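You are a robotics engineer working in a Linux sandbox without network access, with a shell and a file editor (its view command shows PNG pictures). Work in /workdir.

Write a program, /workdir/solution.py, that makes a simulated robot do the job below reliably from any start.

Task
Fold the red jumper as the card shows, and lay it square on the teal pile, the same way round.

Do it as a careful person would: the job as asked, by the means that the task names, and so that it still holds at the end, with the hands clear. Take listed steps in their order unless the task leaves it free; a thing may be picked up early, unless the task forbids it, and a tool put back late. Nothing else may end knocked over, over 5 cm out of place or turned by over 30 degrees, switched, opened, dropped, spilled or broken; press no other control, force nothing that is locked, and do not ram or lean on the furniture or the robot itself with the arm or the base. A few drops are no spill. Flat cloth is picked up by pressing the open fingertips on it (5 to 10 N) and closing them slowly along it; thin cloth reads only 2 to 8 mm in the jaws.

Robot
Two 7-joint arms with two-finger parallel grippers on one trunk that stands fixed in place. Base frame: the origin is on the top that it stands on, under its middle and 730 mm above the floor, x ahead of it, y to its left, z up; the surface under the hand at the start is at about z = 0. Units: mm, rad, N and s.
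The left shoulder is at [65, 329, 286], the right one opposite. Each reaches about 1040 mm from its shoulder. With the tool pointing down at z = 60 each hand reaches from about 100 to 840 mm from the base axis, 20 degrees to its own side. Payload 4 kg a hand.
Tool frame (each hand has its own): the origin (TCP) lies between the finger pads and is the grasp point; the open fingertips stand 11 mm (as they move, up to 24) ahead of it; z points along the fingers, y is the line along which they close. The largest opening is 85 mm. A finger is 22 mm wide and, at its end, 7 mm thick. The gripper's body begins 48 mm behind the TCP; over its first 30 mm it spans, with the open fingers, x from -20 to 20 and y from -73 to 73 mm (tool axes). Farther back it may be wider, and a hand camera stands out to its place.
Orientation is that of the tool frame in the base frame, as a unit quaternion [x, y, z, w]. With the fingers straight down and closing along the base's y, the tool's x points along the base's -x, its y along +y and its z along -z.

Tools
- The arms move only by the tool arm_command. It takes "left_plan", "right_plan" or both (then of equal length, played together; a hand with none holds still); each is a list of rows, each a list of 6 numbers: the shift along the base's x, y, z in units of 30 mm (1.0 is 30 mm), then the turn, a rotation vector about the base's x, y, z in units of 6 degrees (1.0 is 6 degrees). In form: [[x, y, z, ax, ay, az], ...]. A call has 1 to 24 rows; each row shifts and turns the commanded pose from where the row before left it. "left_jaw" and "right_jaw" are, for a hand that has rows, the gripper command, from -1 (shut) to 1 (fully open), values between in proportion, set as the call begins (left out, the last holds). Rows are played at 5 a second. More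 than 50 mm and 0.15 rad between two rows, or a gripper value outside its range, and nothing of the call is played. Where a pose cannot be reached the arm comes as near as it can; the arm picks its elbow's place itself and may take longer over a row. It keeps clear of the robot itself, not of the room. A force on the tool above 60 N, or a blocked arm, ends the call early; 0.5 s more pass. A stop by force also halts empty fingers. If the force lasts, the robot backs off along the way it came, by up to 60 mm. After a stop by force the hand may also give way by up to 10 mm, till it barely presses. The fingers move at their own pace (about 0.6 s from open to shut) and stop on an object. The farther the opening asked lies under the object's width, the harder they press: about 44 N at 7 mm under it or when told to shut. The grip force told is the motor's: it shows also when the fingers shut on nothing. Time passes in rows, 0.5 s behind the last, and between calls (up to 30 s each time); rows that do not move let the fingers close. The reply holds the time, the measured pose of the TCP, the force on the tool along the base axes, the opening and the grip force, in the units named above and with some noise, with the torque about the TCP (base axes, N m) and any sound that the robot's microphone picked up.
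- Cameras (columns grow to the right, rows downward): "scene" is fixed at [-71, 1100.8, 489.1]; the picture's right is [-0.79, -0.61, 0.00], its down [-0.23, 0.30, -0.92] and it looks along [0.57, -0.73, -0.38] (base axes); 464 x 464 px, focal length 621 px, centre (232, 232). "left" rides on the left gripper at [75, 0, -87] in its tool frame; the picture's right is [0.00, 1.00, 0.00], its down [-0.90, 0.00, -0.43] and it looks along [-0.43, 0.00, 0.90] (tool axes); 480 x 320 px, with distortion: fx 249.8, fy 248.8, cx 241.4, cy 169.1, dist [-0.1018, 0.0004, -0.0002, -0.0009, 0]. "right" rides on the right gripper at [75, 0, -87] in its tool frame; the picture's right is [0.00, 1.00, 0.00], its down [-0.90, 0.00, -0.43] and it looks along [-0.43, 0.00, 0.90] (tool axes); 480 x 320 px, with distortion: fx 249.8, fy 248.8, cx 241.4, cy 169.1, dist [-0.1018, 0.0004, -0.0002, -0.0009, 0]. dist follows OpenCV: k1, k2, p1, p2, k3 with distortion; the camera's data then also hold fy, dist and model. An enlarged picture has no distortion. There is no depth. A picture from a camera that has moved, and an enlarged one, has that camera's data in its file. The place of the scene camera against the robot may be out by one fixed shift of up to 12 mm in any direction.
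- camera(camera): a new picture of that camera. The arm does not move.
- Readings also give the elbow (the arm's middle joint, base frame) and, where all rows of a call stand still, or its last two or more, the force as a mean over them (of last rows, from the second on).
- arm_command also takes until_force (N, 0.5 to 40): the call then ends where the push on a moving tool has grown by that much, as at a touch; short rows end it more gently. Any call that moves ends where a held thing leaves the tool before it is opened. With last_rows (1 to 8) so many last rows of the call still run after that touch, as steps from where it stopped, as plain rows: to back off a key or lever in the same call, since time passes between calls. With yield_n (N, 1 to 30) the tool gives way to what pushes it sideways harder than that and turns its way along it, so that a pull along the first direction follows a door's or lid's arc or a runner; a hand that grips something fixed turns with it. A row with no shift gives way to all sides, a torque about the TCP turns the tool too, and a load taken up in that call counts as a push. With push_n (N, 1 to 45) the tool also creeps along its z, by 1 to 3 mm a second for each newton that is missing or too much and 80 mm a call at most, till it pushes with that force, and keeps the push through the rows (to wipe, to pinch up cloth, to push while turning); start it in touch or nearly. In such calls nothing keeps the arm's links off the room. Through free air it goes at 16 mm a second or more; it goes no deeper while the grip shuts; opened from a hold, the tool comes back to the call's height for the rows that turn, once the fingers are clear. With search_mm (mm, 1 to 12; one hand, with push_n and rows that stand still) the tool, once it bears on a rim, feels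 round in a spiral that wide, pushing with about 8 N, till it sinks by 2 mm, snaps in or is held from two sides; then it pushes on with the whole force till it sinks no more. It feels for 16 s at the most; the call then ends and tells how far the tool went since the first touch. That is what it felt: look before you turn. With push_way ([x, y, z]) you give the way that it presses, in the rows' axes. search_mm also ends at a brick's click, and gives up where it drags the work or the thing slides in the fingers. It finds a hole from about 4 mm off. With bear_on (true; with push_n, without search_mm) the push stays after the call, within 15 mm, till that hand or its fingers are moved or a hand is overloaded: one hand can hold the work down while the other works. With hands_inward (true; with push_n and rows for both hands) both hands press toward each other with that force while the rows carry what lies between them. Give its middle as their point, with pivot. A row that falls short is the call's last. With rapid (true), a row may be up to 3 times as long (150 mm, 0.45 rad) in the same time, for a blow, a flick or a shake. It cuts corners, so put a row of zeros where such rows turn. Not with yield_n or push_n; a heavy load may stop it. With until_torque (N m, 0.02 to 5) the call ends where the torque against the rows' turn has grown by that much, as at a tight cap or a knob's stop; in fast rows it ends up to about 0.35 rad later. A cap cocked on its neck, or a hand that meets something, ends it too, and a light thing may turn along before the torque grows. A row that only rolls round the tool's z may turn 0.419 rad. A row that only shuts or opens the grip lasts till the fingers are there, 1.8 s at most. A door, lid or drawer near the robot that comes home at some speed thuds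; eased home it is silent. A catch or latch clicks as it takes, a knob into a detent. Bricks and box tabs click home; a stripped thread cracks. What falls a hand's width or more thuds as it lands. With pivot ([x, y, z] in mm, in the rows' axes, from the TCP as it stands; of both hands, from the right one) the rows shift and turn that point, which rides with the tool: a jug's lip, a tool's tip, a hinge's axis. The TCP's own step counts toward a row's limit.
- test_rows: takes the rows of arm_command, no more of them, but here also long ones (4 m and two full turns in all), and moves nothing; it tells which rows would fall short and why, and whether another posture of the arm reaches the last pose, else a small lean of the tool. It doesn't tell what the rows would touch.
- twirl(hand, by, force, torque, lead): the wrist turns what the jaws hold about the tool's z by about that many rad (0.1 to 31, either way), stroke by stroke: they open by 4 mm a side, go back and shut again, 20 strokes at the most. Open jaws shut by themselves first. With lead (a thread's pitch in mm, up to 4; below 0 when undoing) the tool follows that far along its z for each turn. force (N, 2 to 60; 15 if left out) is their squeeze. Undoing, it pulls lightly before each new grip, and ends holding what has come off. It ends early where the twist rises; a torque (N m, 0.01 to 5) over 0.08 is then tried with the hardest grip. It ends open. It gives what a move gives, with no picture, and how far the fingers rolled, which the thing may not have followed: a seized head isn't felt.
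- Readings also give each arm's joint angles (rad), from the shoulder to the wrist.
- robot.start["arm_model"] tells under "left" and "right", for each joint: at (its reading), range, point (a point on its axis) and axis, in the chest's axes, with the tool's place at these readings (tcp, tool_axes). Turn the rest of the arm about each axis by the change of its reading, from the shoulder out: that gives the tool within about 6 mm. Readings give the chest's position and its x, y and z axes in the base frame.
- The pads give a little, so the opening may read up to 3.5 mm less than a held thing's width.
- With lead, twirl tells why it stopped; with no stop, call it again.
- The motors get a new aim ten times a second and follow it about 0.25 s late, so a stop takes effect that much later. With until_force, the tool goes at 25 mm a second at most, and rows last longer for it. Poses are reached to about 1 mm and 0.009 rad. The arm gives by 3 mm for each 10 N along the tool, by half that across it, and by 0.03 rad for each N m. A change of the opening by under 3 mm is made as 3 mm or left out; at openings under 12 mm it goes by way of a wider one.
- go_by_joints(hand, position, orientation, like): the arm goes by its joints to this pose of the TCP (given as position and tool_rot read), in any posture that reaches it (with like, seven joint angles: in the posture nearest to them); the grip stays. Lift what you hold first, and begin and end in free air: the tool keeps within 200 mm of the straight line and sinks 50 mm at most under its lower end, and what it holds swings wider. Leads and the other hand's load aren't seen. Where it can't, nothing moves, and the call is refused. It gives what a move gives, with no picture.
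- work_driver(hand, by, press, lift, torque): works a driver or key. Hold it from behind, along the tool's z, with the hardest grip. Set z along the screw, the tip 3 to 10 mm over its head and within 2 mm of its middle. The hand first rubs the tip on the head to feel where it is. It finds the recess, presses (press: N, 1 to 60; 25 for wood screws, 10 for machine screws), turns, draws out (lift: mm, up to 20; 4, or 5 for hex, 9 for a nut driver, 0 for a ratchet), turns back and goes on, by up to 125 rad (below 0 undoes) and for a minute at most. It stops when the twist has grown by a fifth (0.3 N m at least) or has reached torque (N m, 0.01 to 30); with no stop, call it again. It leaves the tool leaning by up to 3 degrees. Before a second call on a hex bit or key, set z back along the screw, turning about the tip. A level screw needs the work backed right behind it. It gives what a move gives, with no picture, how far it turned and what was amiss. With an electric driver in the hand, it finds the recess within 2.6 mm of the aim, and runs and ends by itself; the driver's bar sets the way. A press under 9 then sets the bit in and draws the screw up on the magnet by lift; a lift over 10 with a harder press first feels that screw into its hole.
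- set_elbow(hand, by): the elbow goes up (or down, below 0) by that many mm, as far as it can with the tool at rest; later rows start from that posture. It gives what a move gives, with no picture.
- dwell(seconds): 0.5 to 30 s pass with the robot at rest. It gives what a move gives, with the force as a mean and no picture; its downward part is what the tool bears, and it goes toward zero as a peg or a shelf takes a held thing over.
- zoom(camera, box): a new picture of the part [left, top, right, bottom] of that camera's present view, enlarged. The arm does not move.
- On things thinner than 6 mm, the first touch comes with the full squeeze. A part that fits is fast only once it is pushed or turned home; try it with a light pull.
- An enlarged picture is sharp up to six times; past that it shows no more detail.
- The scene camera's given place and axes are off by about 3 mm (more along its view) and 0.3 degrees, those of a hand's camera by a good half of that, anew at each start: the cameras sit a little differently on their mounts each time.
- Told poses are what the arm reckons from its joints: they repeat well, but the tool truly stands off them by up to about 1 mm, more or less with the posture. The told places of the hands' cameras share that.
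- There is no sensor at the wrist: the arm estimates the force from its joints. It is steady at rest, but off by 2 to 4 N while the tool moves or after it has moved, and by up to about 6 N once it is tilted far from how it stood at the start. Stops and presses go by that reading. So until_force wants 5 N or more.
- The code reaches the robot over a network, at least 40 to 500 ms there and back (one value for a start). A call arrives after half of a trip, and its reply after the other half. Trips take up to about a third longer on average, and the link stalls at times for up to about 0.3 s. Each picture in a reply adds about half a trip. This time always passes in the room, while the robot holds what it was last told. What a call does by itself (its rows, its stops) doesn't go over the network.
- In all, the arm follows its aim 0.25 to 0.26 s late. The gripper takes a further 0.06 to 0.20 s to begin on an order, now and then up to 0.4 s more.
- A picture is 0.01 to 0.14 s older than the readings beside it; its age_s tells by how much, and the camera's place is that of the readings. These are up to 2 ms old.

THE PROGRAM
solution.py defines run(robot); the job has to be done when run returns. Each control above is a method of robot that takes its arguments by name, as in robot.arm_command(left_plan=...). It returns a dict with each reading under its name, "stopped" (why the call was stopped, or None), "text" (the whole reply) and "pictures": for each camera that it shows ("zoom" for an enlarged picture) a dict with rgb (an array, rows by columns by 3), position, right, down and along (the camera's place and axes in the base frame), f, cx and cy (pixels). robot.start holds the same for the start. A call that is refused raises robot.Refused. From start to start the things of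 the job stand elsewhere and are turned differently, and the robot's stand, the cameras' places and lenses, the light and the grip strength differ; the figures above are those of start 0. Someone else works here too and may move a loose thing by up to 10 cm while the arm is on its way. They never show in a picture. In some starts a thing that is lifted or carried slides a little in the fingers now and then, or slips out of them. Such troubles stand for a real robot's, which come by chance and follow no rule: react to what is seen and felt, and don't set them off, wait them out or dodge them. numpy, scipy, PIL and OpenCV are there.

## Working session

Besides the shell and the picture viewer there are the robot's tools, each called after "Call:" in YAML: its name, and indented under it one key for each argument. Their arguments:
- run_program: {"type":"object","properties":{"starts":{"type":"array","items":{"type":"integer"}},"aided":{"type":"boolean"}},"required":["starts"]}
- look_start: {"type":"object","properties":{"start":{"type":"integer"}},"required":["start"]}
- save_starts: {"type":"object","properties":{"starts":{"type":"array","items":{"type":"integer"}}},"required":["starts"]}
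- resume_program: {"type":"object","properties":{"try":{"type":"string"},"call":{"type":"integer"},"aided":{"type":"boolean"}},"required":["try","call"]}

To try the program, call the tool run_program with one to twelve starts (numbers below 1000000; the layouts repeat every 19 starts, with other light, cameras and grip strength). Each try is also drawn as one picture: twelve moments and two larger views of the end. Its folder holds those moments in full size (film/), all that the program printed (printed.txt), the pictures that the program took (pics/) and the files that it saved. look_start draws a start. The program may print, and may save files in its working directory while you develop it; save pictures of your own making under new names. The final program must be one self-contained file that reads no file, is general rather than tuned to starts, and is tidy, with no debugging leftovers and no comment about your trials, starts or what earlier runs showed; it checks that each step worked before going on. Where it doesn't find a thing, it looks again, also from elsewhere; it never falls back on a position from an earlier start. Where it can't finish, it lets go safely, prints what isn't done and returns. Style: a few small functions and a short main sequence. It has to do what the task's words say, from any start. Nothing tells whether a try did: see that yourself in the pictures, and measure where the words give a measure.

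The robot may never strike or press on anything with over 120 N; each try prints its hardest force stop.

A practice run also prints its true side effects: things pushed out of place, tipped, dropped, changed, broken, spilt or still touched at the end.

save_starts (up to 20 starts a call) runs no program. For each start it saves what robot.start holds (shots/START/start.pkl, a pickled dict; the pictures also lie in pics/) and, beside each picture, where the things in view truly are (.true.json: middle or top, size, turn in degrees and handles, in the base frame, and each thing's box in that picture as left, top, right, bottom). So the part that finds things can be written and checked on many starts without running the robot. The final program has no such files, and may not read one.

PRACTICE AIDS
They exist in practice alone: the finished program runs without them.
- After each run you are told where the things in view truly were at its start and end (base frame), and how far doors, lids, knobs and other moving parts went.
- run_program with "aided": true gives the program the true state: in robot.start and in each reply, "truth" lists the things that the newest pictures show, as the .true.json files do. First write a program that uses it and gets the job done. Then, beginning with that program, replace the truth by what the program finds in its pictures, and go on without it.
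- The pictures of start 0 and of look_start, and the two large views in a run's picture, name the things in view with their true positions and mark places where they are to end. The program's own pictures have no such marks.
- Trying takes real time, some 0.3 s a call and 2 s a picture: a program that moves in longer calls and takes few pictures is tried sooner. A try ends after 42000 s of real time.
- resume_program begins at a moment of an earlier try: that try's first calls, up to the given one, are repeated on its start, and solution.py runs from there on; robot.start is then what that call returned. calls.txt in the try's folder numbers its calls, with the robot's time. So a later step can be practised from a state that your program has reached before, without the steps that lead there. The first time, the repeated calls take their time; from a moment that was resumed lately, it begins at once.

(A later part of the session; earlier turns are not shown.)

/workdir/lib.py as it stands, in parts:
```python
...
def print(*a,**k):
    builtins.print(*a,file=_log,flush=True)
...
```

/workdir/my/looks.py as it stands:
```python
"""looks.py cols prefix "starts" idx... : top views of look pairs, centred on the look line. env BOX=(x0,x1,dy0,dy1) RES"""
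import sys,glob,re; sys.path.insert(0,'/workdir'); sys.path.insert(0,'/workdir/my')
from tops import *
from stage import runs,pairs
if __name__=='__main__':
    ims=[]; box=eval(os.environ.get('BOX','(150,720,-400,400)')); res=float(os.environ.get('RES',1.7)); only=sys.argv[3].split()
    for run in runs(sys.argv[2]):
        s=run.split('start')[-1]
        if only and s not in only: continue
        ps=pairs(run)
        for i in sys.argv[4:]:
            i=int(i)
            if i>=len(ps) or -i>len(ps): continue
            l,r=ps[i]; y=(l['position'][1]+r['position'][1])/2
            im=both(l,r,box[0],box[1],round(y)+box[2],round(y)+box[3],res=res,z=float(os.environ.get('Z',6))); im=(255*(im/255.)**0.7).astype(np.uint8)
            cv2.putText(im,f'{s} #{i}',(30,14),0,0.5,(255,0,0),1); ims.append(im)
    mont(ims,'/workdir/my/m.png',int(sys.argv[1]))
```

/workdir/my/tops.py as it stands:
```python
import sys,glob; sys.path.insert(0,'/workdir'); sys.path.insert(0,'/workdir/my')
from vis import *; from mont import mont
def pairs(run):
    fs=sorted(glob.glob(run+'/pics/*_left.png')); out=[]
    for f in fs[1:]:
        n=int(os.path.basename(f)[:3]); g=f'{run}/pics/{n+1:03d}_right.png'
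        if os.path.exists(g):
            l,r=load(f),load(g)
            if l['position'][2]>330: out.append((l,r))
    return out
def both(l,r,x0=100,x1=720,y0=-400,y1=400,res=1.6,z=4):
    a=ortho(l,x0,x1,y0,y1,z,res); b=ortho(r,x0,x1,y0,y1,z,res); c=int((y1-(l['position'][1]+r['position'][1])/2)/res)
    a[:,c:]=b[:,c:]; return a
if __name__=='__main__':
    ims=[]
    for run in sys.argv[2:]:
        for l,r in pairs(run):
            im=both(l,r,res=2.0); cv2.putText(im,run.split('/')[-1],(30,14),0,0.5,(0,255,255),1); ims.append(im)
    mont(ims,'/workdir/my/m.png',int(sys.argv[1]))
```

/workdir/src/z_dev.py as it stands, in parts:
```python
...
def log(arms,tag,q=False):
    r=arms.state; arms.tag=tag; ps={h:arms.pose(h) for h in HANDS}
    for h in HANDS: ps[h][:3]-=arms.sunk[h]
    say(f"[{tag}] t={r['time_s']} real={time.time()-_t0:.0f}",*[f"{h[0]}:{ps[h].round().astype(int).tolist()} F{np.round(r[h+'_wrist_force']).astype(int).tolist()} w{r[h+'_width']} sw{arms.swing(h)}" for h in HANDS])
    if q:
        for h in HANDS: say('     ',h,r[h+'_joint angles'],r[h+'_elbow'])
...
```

View /workdir/my/m.png

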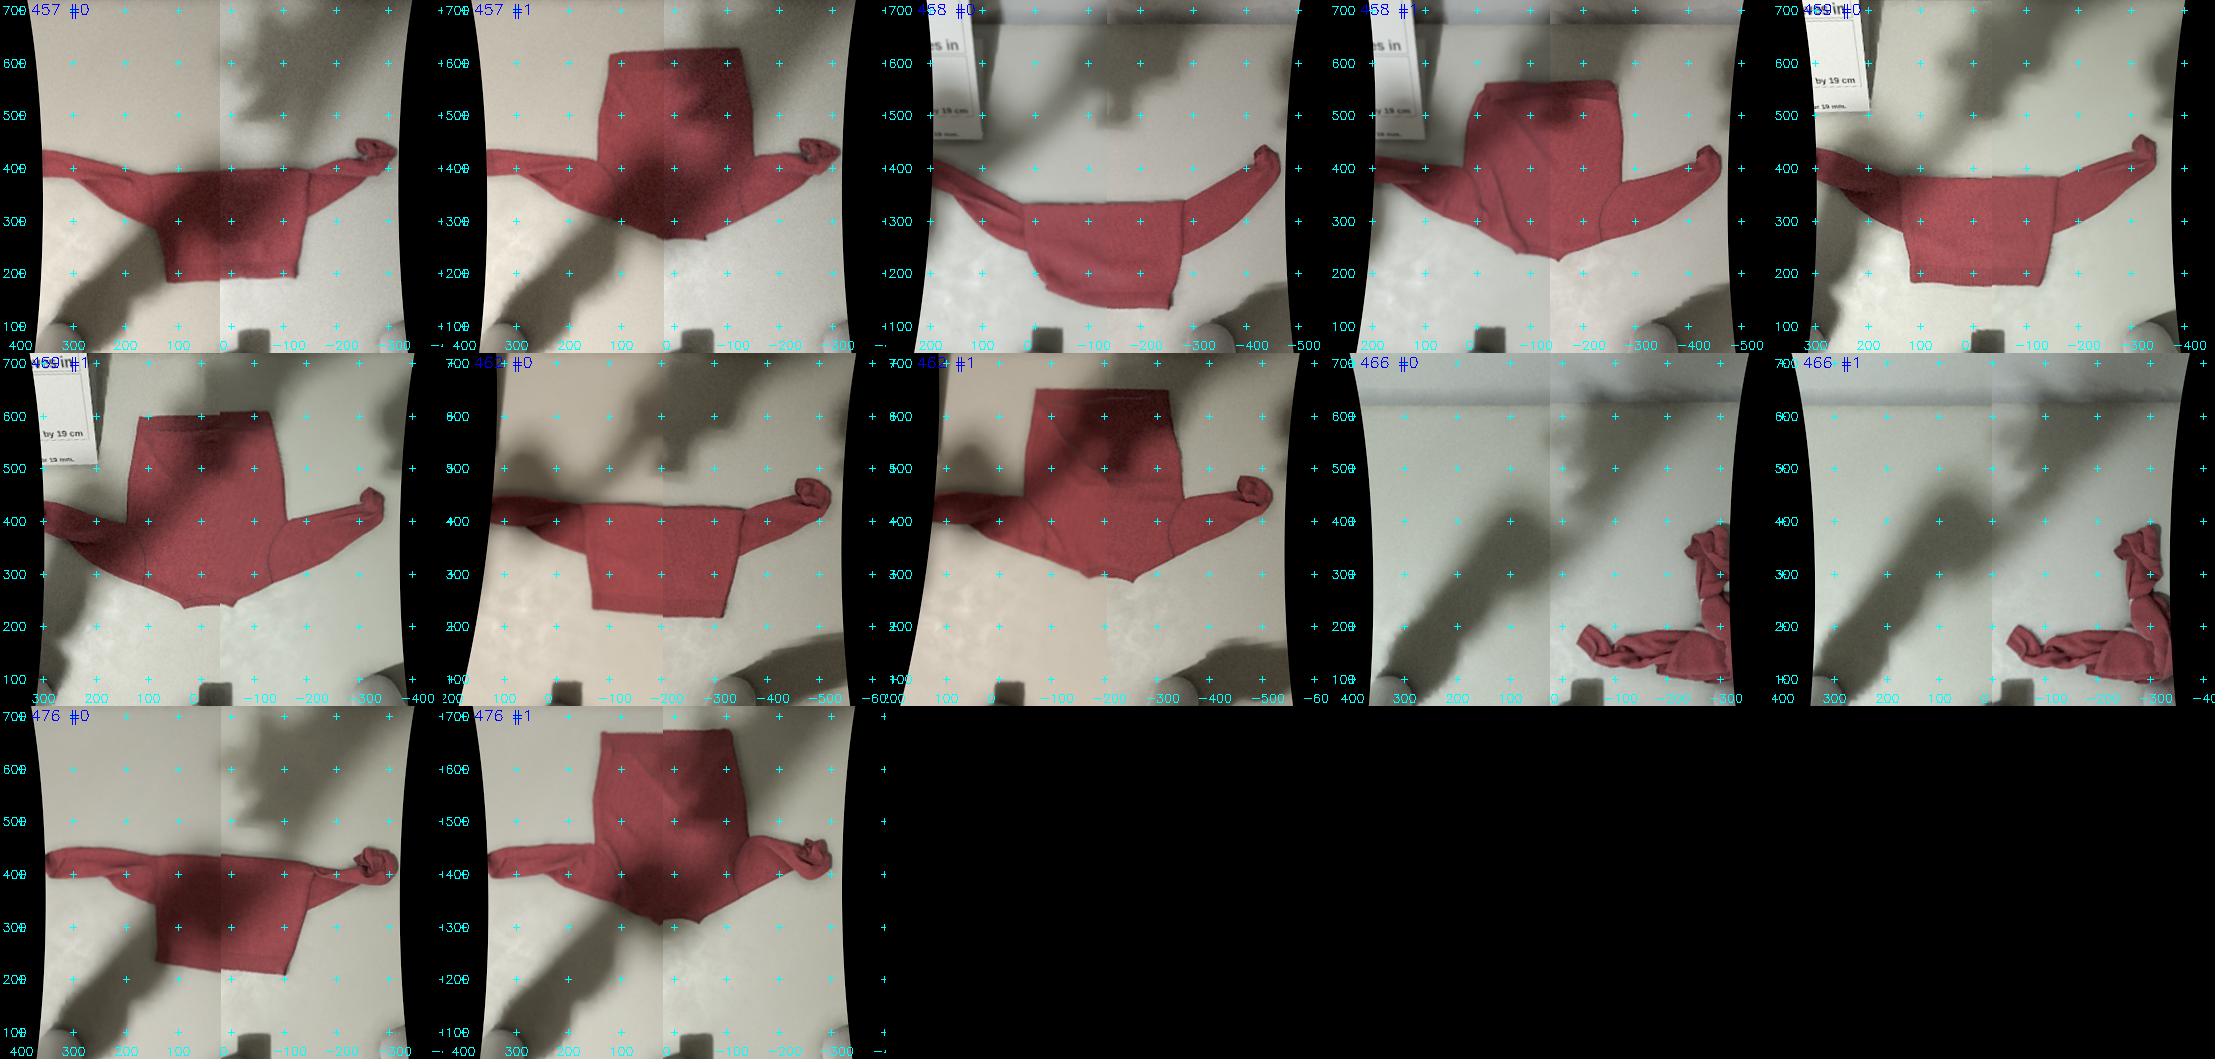

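```bash
cd /workdir; python3 - <<'EOF'
import glob,re
for run in sorted(glob.glob('/workdir/runs/02[2458]_*')):
    t=open(run+'/log.txt').read()
    up=re.search(r'\[up\].*l:\[(.*?)\] F\[(.*?)\] w(\S+).*r:\[(.*?)\] F\[(.*?)\] w(\S+)',t); dr=re.search(r'\[drawn\].*l:\[(.*?)\].*r:\[(.*?)\]',t); hem=re.search(r'hem \[.*\] (\S+)',t); fr=re.search(r'frame \[(.*?)\] (\S+) 30:(\S+).*ends (\S+) (\S+)',t)
    if not(up and dr and hem and fr): continue
    g=lambda s:[int(x) for x in s.split(',')]
    print(run[-12:],'span',g(up[1])[1]-g(up[4])[1],'T',(g(up[5])[1]-g(up[2])[1])/2,'w',up[3],up[6],'end',g(dr[1])[0],'span2',g(dr[1])[1]-g(dr[2])[1],'lag',round(g(dr[1])[0]-float(hem[1])),'neck',fr[3],fr[4])
EOF
BOX="(220,680,-260,260)" RES=1.3 python3 my/looks.py 5 028 "462 464 469" 2 3 4 5 6
```

```text
022_start399 span 670 T 4.0 w 2.9 4.9 end 419 span2 634 lag 30 neck 105/-117 -3
022_start400 span 669 T 3.5 w 2.9 4.3 end 429 span2 633 lag 36 neck 107/-120 -6
022_start401 span 669 T 2.5 w 3.1 4.5 end 410 span2 633 lag 31 neck 45/-49 23
022_start402 span 670 T 3.0 w 2.9 4.8 end 430 span2 632 lag 29 neck 113/-117 -8
022_start404 span 667 T 5.5 w 3.6 3.6 end 410 span2 631 lag 1 neck 100/-119 -8
022_start405 span 666 T 5.5 w 2.3 3.6 end 429 span2 631 lag -6 neck 94/-118 -1
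022_start407 span 667 T 5.0 w 2.9 5.3 end 429 span2 631 lag -2 neck 83/-110 0
022_start408 span 668 T 3.0 w 2.9 4.9 end 429 span2 619 lag 18 neck 102/-115 -5
022_start411 span 669 T 2.0 w 2.8 4.3 end 412 span2 618 lag 55 neck 101/-117 -4
022_start412 span 668 T 2.0 w 2.3 4.3 end 429 span2 619 lag 38 neck 106/-114 -2
022_start414 span 670 T 2.0 w 3.5 4.5 end 430 span2 632 lag 75 neck 111/-116 -4
022_start416 span 667 T 5.5 w 2.8 4.4 end 430 span2 619 lag 5 neck 81/-105 2
024_start418 span 670 T 5.0 w 3.2 4.4 end 415 span2 623 lag 6 neck 93/-112 -5
024_start419 span 671 T 1.5 w 3.6 4.0 end 431 span2 624 lag 48 neck 121/-117 -7
024_start420 span 668 T 1.5 w 2.9 4.0 end 411 span2 624 lag 36 neck 99/-119 -6
024_start423 span 670 T 3.0 w 2.9 4.3 end 416 span2 626 lag 85 neck 119/-117 -10
024_start424 span 665 T 6.5 w 2.7 3.0 end 430 span2 625 lag 1 neck 101/-123 -5
024_start427 span 669 T 2.5 w 2.9 4.8 end 430 span2 625 lag 43 neck 129/-118 -10
024_start429 span 667 T 3.5 w 2.9 4.8 end 430 span2 625 lag 35 neck 110/-118 -4
024_start430 span 668 T 3.5 w 3.5 4.5 end 407 span2 625 lag 38 neck 118/-121 -6
024_start432 span 670 T 2.0 w 3.5 3.5 end 419 span2 624 lag 38 neck 114/-113 -6
024_start434 span 670 T 3.5 w 3.0 4.4 end 430 span2 624 lag 37 neck 99/-112 -1
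024_start435 span 667 T 6.5 w 3.5 4.3 end 430 span2 624 lag 3 neck 94/-110 -2
024_start436 span 667 T 5.5 w 3.0 4.2 end 419 span2 624 lag 2 neck 72/-113 -3
025_start437 span 669 T 3.5 w 3.5 3.8 end 415 span2 625 lag 48 neck 116/-104 -1
025_start438 span 667 T 3.5 w 4.0 3.6 end 430 span2 625 lag 35 neck 111/-92 -3
025_start439 span 665 T 5.5 w 4.0 4.4 end 411 span2 624 lag 2 neck 82/-109 -1
025_start440 span 668 T 6.5 w 3.2 4.4 end 430 span2 624 lag 3 neck 91/-112 -5
025_start443 span 667 T 5.5 w 3.2 3.2 end 429 span2 624 lag 4 neck 109/-113 -5
025_start445 span 669 T 3.0 w 4.0 4.8 end 430 span2 624 lag 77 neck 130/-103 -6
025_start446 span 666 T 7.0 w 3.7 4.1 end 429 span2 624 lag 4 neck 93/-105 -1
025_start450 span 668 T 3.0 w 3.1 4.8 end 429 span2 623 lag 44 neck 110/-117 -6
025_start451 span 667 T 4.5 w 3.3 3.3 end 419 span2 624 lag 0 neck 91/-117 -3
025_start452 span 670 T 3.0 w 2.0 3.2 end 429 span2 624 lag 34 neck 123/-118 -10
025_start453 span 668 T 5.5 w 3.1 5.2 end 429 span2 624 lag 8 neck 115/-122 -10
025_start454 span 668 T 5.5 w 2.8 4.7 end 429 span2 623 lag 2 neck 98/-117 -6
028_start457 span 657 T 3.0 w 2.9 4.1 end 430 span2 624 lag 33 neck 111/-110 -2
028_start458 span 670 T 2.5 w 2.3 5.3 end 416 span2 624 lag 83 neck 22/-43 23
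028_start459 span 669 T 2.5 w 3.1 3.9 end 430 span2 624 lag 47 neck 111/-109 -6
028_start462 span 666 T 6.0 w 3.1 3.6 end 429 span2 624 lag 0 neck 91/-121 -7
028_start464 span 668 T 2.0 w 2.3 5.3 end 430 span2 624 lag 39 neck 99/-112 -4
028_start469 span 666 T 6.0 w 3.6 4.3 end 430 span2 624 lag 5 neck 103/-101 -1
028_start476 span 666 T 7.5 w 2.9 3.1 end 429 span2 624 lag -6 neck 101/-115 -5
028_start492 span 667 T 5.0 w 2.6 5.0 end 430 span2 624 lag 5 neck 115/-115 -6
```

View /workdir/my/m.png

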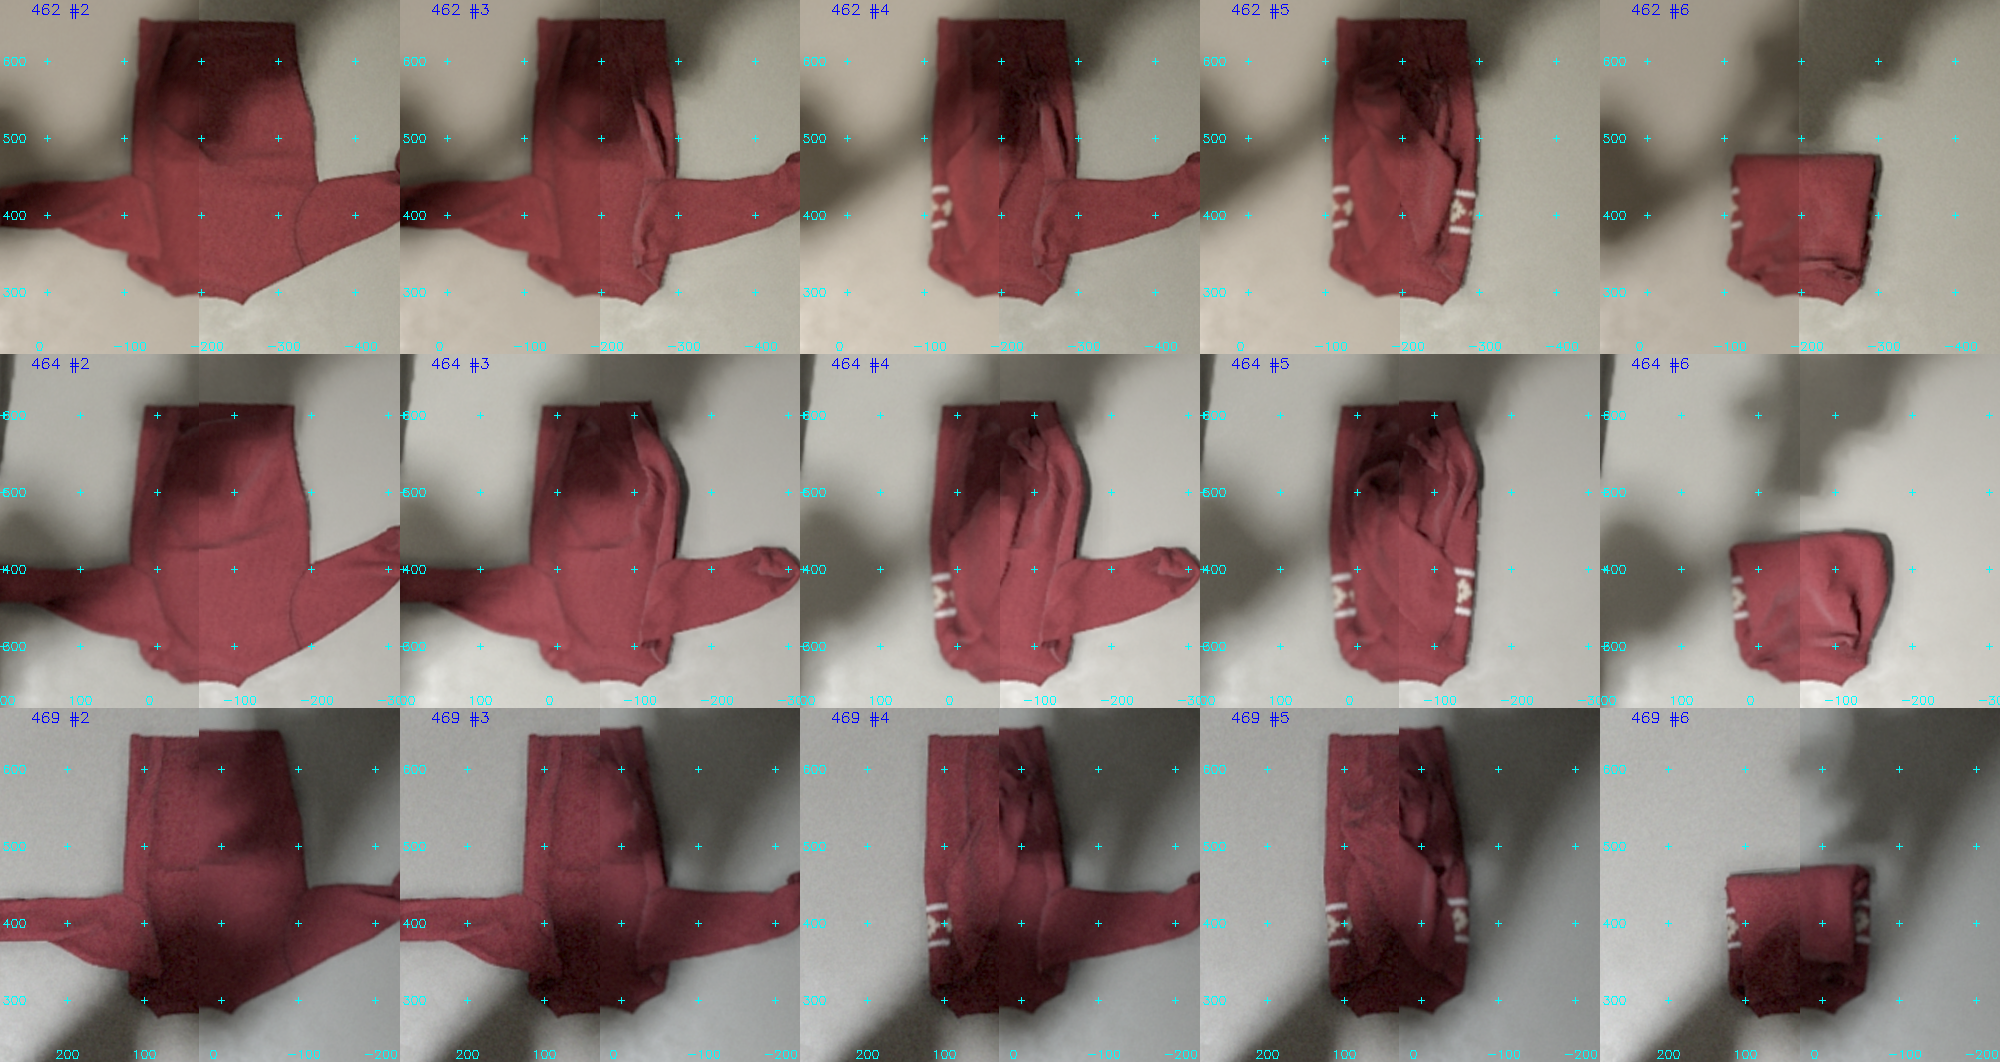

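```bash
cd /workdir && for s in 462 464 469 459; do echo == $s; awk '/frame/{f=1} /lay_sleeve/{f=0} f' runs/028_start$s/log.txt | grep -v -E "truth|look" | cut -c1-190; done; sed -n 15,60p runs/028_start466/log.txt | grep -v "^  File\|^    \^\|~~" | cut -c1-220
```

```text
== 462
    frame [ 294.3 -197.4] 0.7411011600134648 30:91/-121 55:158/-171 100:248/-266 160:318/-318 220:145/-148 280:136/-135 340:126/-128 ends -7 357
[down] t=115.9 real=1343 l:[355, -53, 3, 1, 0, -6] F[-2, -3, 5] w36.5 sw16 r:[631, -75, 1, 1, 0, -6] F[2, 0, 1] w36.7 sw22
[shut] t=117.8 real=1394 l:[355, -72, 3, 1, 0, -7] F[-1, -1, 3] w3.6 sw18 r:[631, -93, 2, 1, 0, -6] F[1, 3, 2] w2.9 sw21
[laid] t=120.3 real=1463 l:[356, -136, 17, 1, 6, 25] F[0, 0, 1] w3.6 sw14 r:[631, -136, 12, 1, 0, 25] F[2, 2, 0] w2.9 sw38
    fold_side left fault -19 30:77/-122 55:93/-171 100:286/-266 160:96/-318 220:83/-149 280:78/-135 340:74/-128 ends -7 359
[down] t=146.0 real=1571 l:[634, -313, 9, -3, 32, -7] F[0, -1, 3] w36.0 sw12 r:[359, -341, 3, 0, 4, 7] F[2, 1, 6] w36.0 sw12
[shut] t=147.4 real=1605 l:[633, -296, 8, -3, 30, -5] F[1, 0, 2] w1.9 sw11 r:[358, -323, 3, 0, 5, 8] F[0, 0, 3] w1.9 sw12
[laid] t=150.1 real=1677 l:[633, -247, 11, 1, 0, -25] F[-2, -1, -1] w1.9 sw35 r:[358, -259, 16, 1, 7, -25] F[2, -1, -1] w1.9 sw-4
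    fold_side right fault -6 30:77/-83 55:92/-96 100:287/-240 160:96/-285 220:83/-100 280:78/-95 340:76/-89 ends -7 359
[down] t=171.4 real=1752 l:[407, 83, 1, -4, 0, -6] F[1, 0, 3] w36.0 sw16 r:[391, -528, 219, -45, 0, 0] F[1, 0, -1] w40.1 sw3
[shut] t=172.6 real=1783 l:[406, 66, 4, -4, -1, -6] F[1, 1, 6] w4.8 sw17 r:[392, -528, 219, -45, 0, 0] F[1, 0, -1] w40.1 sw3
[laid] t=177.7 real=1924 l:[559, -231, 16, 74, -3, -10] F[-1, 0, -1] w4.1 sw15 r:[391, -528, 219, -45, 0, 0] F[1, 0, -1] w40.1 sw3
== 464
    frame [255.2 -55.3] 0.8409732138631264 30:99/-112 55:174/-161 100:253/-229 160:356/-305 220:146/-141 280:133/-130 340:123/-124 ends -4 356
[down] t=118.9 real=1241 l:[316, 90, 3, 1, 0, -6] F[-2, 0, 8] w36.5 sw13 r:[592, 65, 2, 1, 0, -6] F[-1, 0, 3] w36.9 sw17
[shut] t=120.7 real=1289 l:[316, 71, 3, 1, 1, -6] F[-1, 0, 7] w3.4 sw14 r:[593, 47, 2, 1, 0, -6] F[0, -1, 4] w3.0 sw17
[laid] t=122.7 real=1341 l:[317, 7, 16, 1, 6, 25] F[-1, 0, 0] w3.0 sw12 r:[593, 9, 11, 1, -1, 25] F[-1, 0, -1] w3.0 sw31
    fold_side left fault -28 30:73/-112 55:86/-161 100:210/-229 160:90/-305 220:85/-141 280:78/-130 340:68/-124 ends -4 359
[down] t=144.9 real=1433 l:[596, -167, 2, 1, 7, 5] F[0, 2, 5] w36.5 sw21 r:[320, -198, 3, 1, 0, 6] F[-2, -1, 6] w36.5 sw9
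[shut] t=146.8 real=1480 l:[595, -149, 2, 1, 5, 6] F[1, 2, 4] w3.0 sw21 r:[320, -180, 2, 1, 0, 6] F[-1, -3, 6] w3.4 sw9
[laid] t=149.0 real=1550 l:[595, -109, 10, 1, 0, -25] F[-1, 0, 2] w3.0 sw34 r:[318, -116, 16, 1, 6, -25] F[0, 0, 0] w3.4 sw1
    fold_side right fault -19 30:73/-88 55:86/-94 100:208/-221 160:90/-247 220:85/-105 280:80/-99 340:71/-76 ends -4 359
[down] t=168.5 real=1668 l:[386, 236, 1, -8, -1, -6] F[0, 0, 6] w36.5 sw15 r:[387, -385, 221, -45, 0, 0] F[-2, -1, -1] w40.3 sw0
[shut] t=169.7 real=1691 l:[384, 218, 2, -8, -1, -6] F[1, 2, 8] w4.2 sw15 r:[387, -385, 220, -45, 0, 0] F[-2, -1, -1] w40.3 sw0
[laid] t=174.8 real=1834 l:[536, -88, 15, 74, -17, 4] F[2, 3, 2] w4.2 sw13 r:[387, -385, 221, -45, 0, 0] F[-1, -1, -1] w40.3 sw0
== 469
    frame [284.8  28.5] 2.4851928619610804 30:103/-101 55:167/-155 100:247/-249 160:334/-298 220:151/-143 280:136/-133 340:128/-123 ends -1 361
[down] t=174.3 real=2219 l:[341, 175, 3, 2, 1, -6] F[0, -1, 10] w36.8 sw9 r:[618, 163, 2, 2, 9, -4] F[1, 0, 2] w36.0 sw14
[shut] t=176.4 real=2279 l:[342, 156, 3, 3, 0, -6] F[-1, 0, 9] w3.6 sw10 r:[618, 145, 3, 3, 8, -6] F[1, -1, 2] w3.2 sw13
[laid] t=179.1 real=2361 l:[344, 92, 16, 2, 5, 26] F[-2, -2, 1] w3.6 sw1 r:[620, 98, 11, 3, -1, 25] F[0, 0, 0] w3.2 sw29
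    fold_side left fault -20 30:90/-101 55:91/-154 100:240/-248 160:174/-297 220:87/-143 280:81/-134 340:76/-124 ends -1 363
[down] t=203.8 real=2467 l:[628, -73, 1, 2, 0, 6] F[0, -2, 4] w36.8 sw13 r:[354, -112, 3, 3, 0, 6] F[-1, -2, 5] w36.4 sw12
[shut] t=205.6 real=2522 l:[627, -54, 2, 2, 0, 6] F[0, -2, 2] w3.2 sw12 r:[353, -94, 2, 3, 0, 6] F[0, -1, 5] w3.6 sw11
[laid] t=208.0 real=2669 l:[624, -14, 11, 3, 1, -25] F[-1, -1, 1] w3.2 sw26 r:[349, -30, 16, 2, 7, -25] F[0, -1, 0] w3.2 sw5
    fold_side right fault -23 30:90/-85 55:91/-91 100:240/-261 160:175/-288 220:89/-89 280:82/-80 340:78/-72 ends -1 365
    elbow right 0 -> -12 [ 370. -223.  537.] drift [-0.]
[down] t=234.6 real=2818 l:[399, 325, 2, -4, 0, -6] F[-1, -1, 3] w36.4 sw10 r:[379, -301, 220, -45, 0, 0] F[0, 0, 0] w40.5 sw-3
[shut] t=236.1 real=2869 l:[398, 307, 4, -5, -1, -6] F[0, 0, 9] w4.3 sw10 r:[379, -301, 220, -45, 0, 0] F[0, 0, 0] w40.5 sw-3
[laid] t=241.5 real=3043 l:[567, 3, 16, 75, -19, 5] F[-2, 0, 1] w4.1 sw2 r:[379, -301, 220, -45, 0, 0] F[0, 0, 0] w40.5 sw-3
    elbow right -4 -> -12 [350. -67. 712.] drift [1.]
== 459
    frame [245.5 -18.4] 2.150874357456666 30:111/-109 55:172/-177 100:243/-261 160:311/-331 220:151/-145 280:140/-137 340:127/-126 ends -6 359
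[down] t=127.5 real=1427 l:[303, 128, 3, 2, 1, -6] F[0, 2, 11] w36.7 sw9 r:[579, 114, 1, 2, 1, -6] F[1, -1, 1] w36.3 sw23
[shut] t=129.1 real=1467 l:[304, 110, 3, 2, 0, -6] F[0, 3, 10] w2.7 sw10 r:[579, 96, 2, 2, 2, -6] F[1, 1, 2] w2.7 sw21
[laid] t=131.5 real=1538 l:[306, 46, 16, 2, 5, 25] F[0, 1, 0] w2.3 sw4 r:[581, 49, 11, 2, -1, 25] F[0, 1, -2] w2.3 sw33
    fold_side left fault -20 30:91/-109 55:96/-175 100:178/-259 160:280/-329 220:87/-144 280:80/-135 340:72/-124 ends -6 361
[down] t=154.0 real=1638 l:[587, -121, 2, 3, 0, 6] F[0, 2, 2] w36.7 sw18 r:[313, -160, 3, 2, 0, 6] F[1, 0, 7] w36.7 sw11
[shut] t=155.4 real=1674 l:[587, -103, 2, 2, 0, 6] F[0, 1, 5] w2.7 sw16 r:[312, -142, 3, 2, 0, 6] F[0, -1, 5] w3.1 sw11
[laid] t=157.9 real=1748 l:[585, -63, 11, 2, 1, -25] F[0, 0, 1] w2.7 sw31 r:[309, -78, 16, 2, 7, -25] F[1, 2, -1] w3.1 sw7
    fold_side right fault -24 30:92/-84 55:96/-89 100:178/-215 160:281/-298 220:87/-82 280:80/-77 340:73/-71 ends -4 365
[down] t=178.9 real=1847 l:[387, 262, 2, -12, -1, -6] F[0, 2, 5] w35.9 sw14 r:[379, -348, 221, -45, 0, 0] F[1, 2, 0] w40.2 sw1
[shut] t=180.3 real=1886 l:[384, 244, 4, -11, -1, -6] F[-1, 2, 12] w3.5 sw13 r:[379, -348, 221, -45, 0, 0] F[1, 2, 0] w40.2 sw1
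[laid] t=185.2 real=2029 l:[520, -46, 15, 75, -19, 5] F[0, 0, 1] w3.1 sw8 r:[379, -348, 221, -45, 0, 0] F[1, 2, 0] w40.2 sw1
[look] t=117.1 real=2381 l:[282, 154, 381, 90, 0, 6] F[0, 0, -1] w40.3 sw1 r:[282, -107, 380, -90, 0, -6] F[1, -1, 0] w40.3 sw1
    truth centre=[200, -255, 17] own_corners=[[170, -26, 6], [348, -233, 20], [260, -266, 1], [171, -236, 1]] neck=[197, -371, 2] top_z=72 0.3
    lay_out fault 230 100:-268/-344 160:-62/-342 220:-286/-340 280:-278/-327 340:-257/-338 ends 96 390
    elbow right 1 -> -12 [283. -95. 712.] drift [-1.]
[look] t=129.8 real=2664 l:[283, 130, 380, 90, 0, 6] F[1, -1, 0] w40.3 sw2 r:[284, -131, 381, -90, 0, -6] F[1, -1, 0] w40.3 sw0
    truth centre=[200, -255, 17] own_corners=[[170, -26, 6], [348, -233, 20], [260, -266, 1], [171, -236, 1]] neck=[197, -371, 2] top_z=72 0.3
    elbow right -11 -> -33 [ 230. -346.  514.] drift [24.]
[heap] t=136.9 real=2849 l:[230, -126, 180, 68, 0, 0] F[0, 0, 1] w40.3 sw17 r:[229, -345, 180, -90, 0, 0] F[1, 1, 0] w40.3 sw-18
    tips [174.5 -45.4] [ 368.6 -285.5] [41.9 70.2]
[heap] t=139.3 real=2914 l:[271, -20, 181, 79, 0, 0] F[1, -2, 0] w40.3 sw11 r:[273, -310, 180, -90, 0, 0] F[0, -1, -1] w40.3 sw-13
    tips [ 185.2 -179. ] [ 361.5 -289.8] [  1.8 -68.9]
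[heap] t=141.8 real=2966 l:[274, -125, 180, 73, 0, 0] F[0, -3, -1] w40.3 sw16 r:[273, -346, 180, -90, 0, 0] F[0, 1, 0] w40.3 sw-11
    tips [ 186.5 -237.5] [ 360.9 -288.3] [  0.3 -28.5]
    elbow right 1 -> -12 [ 368. -280.  383.] drift [-15.]
    elbow right 20 -> 12 [ 368. -280.  333.] drift [-3.]
[down] t=167.9 real=3634 l:[189, -229, 5, -46, -2, -1] F[-1, 1, 8] w30.7 sw4 r:[364, -278, 4, 7, -1, 0] F[0, -1, 13] w30.7 sw13
[shut] t=169.8 real=3728 l:[189, -230, 6, -46, -2, 0] F[1, -1, 7] w2.9 sw3 r:[365, -278, 6, 7, -1, 0] F[-1, 1, 15] w8.7 sw13
    truth centre=[204, -252, 15] own_corners=[[170, -26, 6], [347, -255, 20], [263, -264, 1], [178, -232, 0]] neck=[198, -369, 2] top_z=72 0.3
    elbow right 1 -> -24 [ 278. -277.  632.] drift [13.]
   TROUBLE arm_command stopped in row 6 (right hand): the held thing left the tool; the commanded pose is now the measured one [] [([287.5, 264.1, 299.7], [0.756, -0.178, 0.398, 2.032, 0.07, 1.278, -1.3], [12.1, 383.9, 7
[up] t=183.1 real=4187 l:[262, 394, 330, 90, 0, 0] F[0, -2, -1] w2.3 sw20 r:[263, -277, 331, 90, 0, 0] F[0, 0, 0] w0.0 sw-28
Traceback (most recent call last):
<run_path>.Trouble: the jumper slipped out of the fingers

    elbow right -5 -> -12 [ 278. -101.  705.] drift [-4.]
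[look] t=215.5 real=4252 l:[283, 153, 380, 90, 0, 6] F[0, -1, 0] w40.3 sw1 r:[283, -108, 379, -90, 0, -6] F[0, 0, 0] w40.0 sw2
    truth centre=[288, 394, 28] own_corners=[[282, 337, 6], [399, 461, 3], [260, 433, 7], [218, 409, 53]] neck=[252, 447, 20] top_z=103 0.22
Traceback (most recent call last):
```

```bash
cd /workdir && grep -H "fold_side" runs/02[45]_*/log.txt | grep fault | sed 's/runs.//; s/.log.txt://' | awk '{print $1,$3,$5,$7,$10,$11,$12}' | column -c 200
```

```text
bash: column: command not found
```

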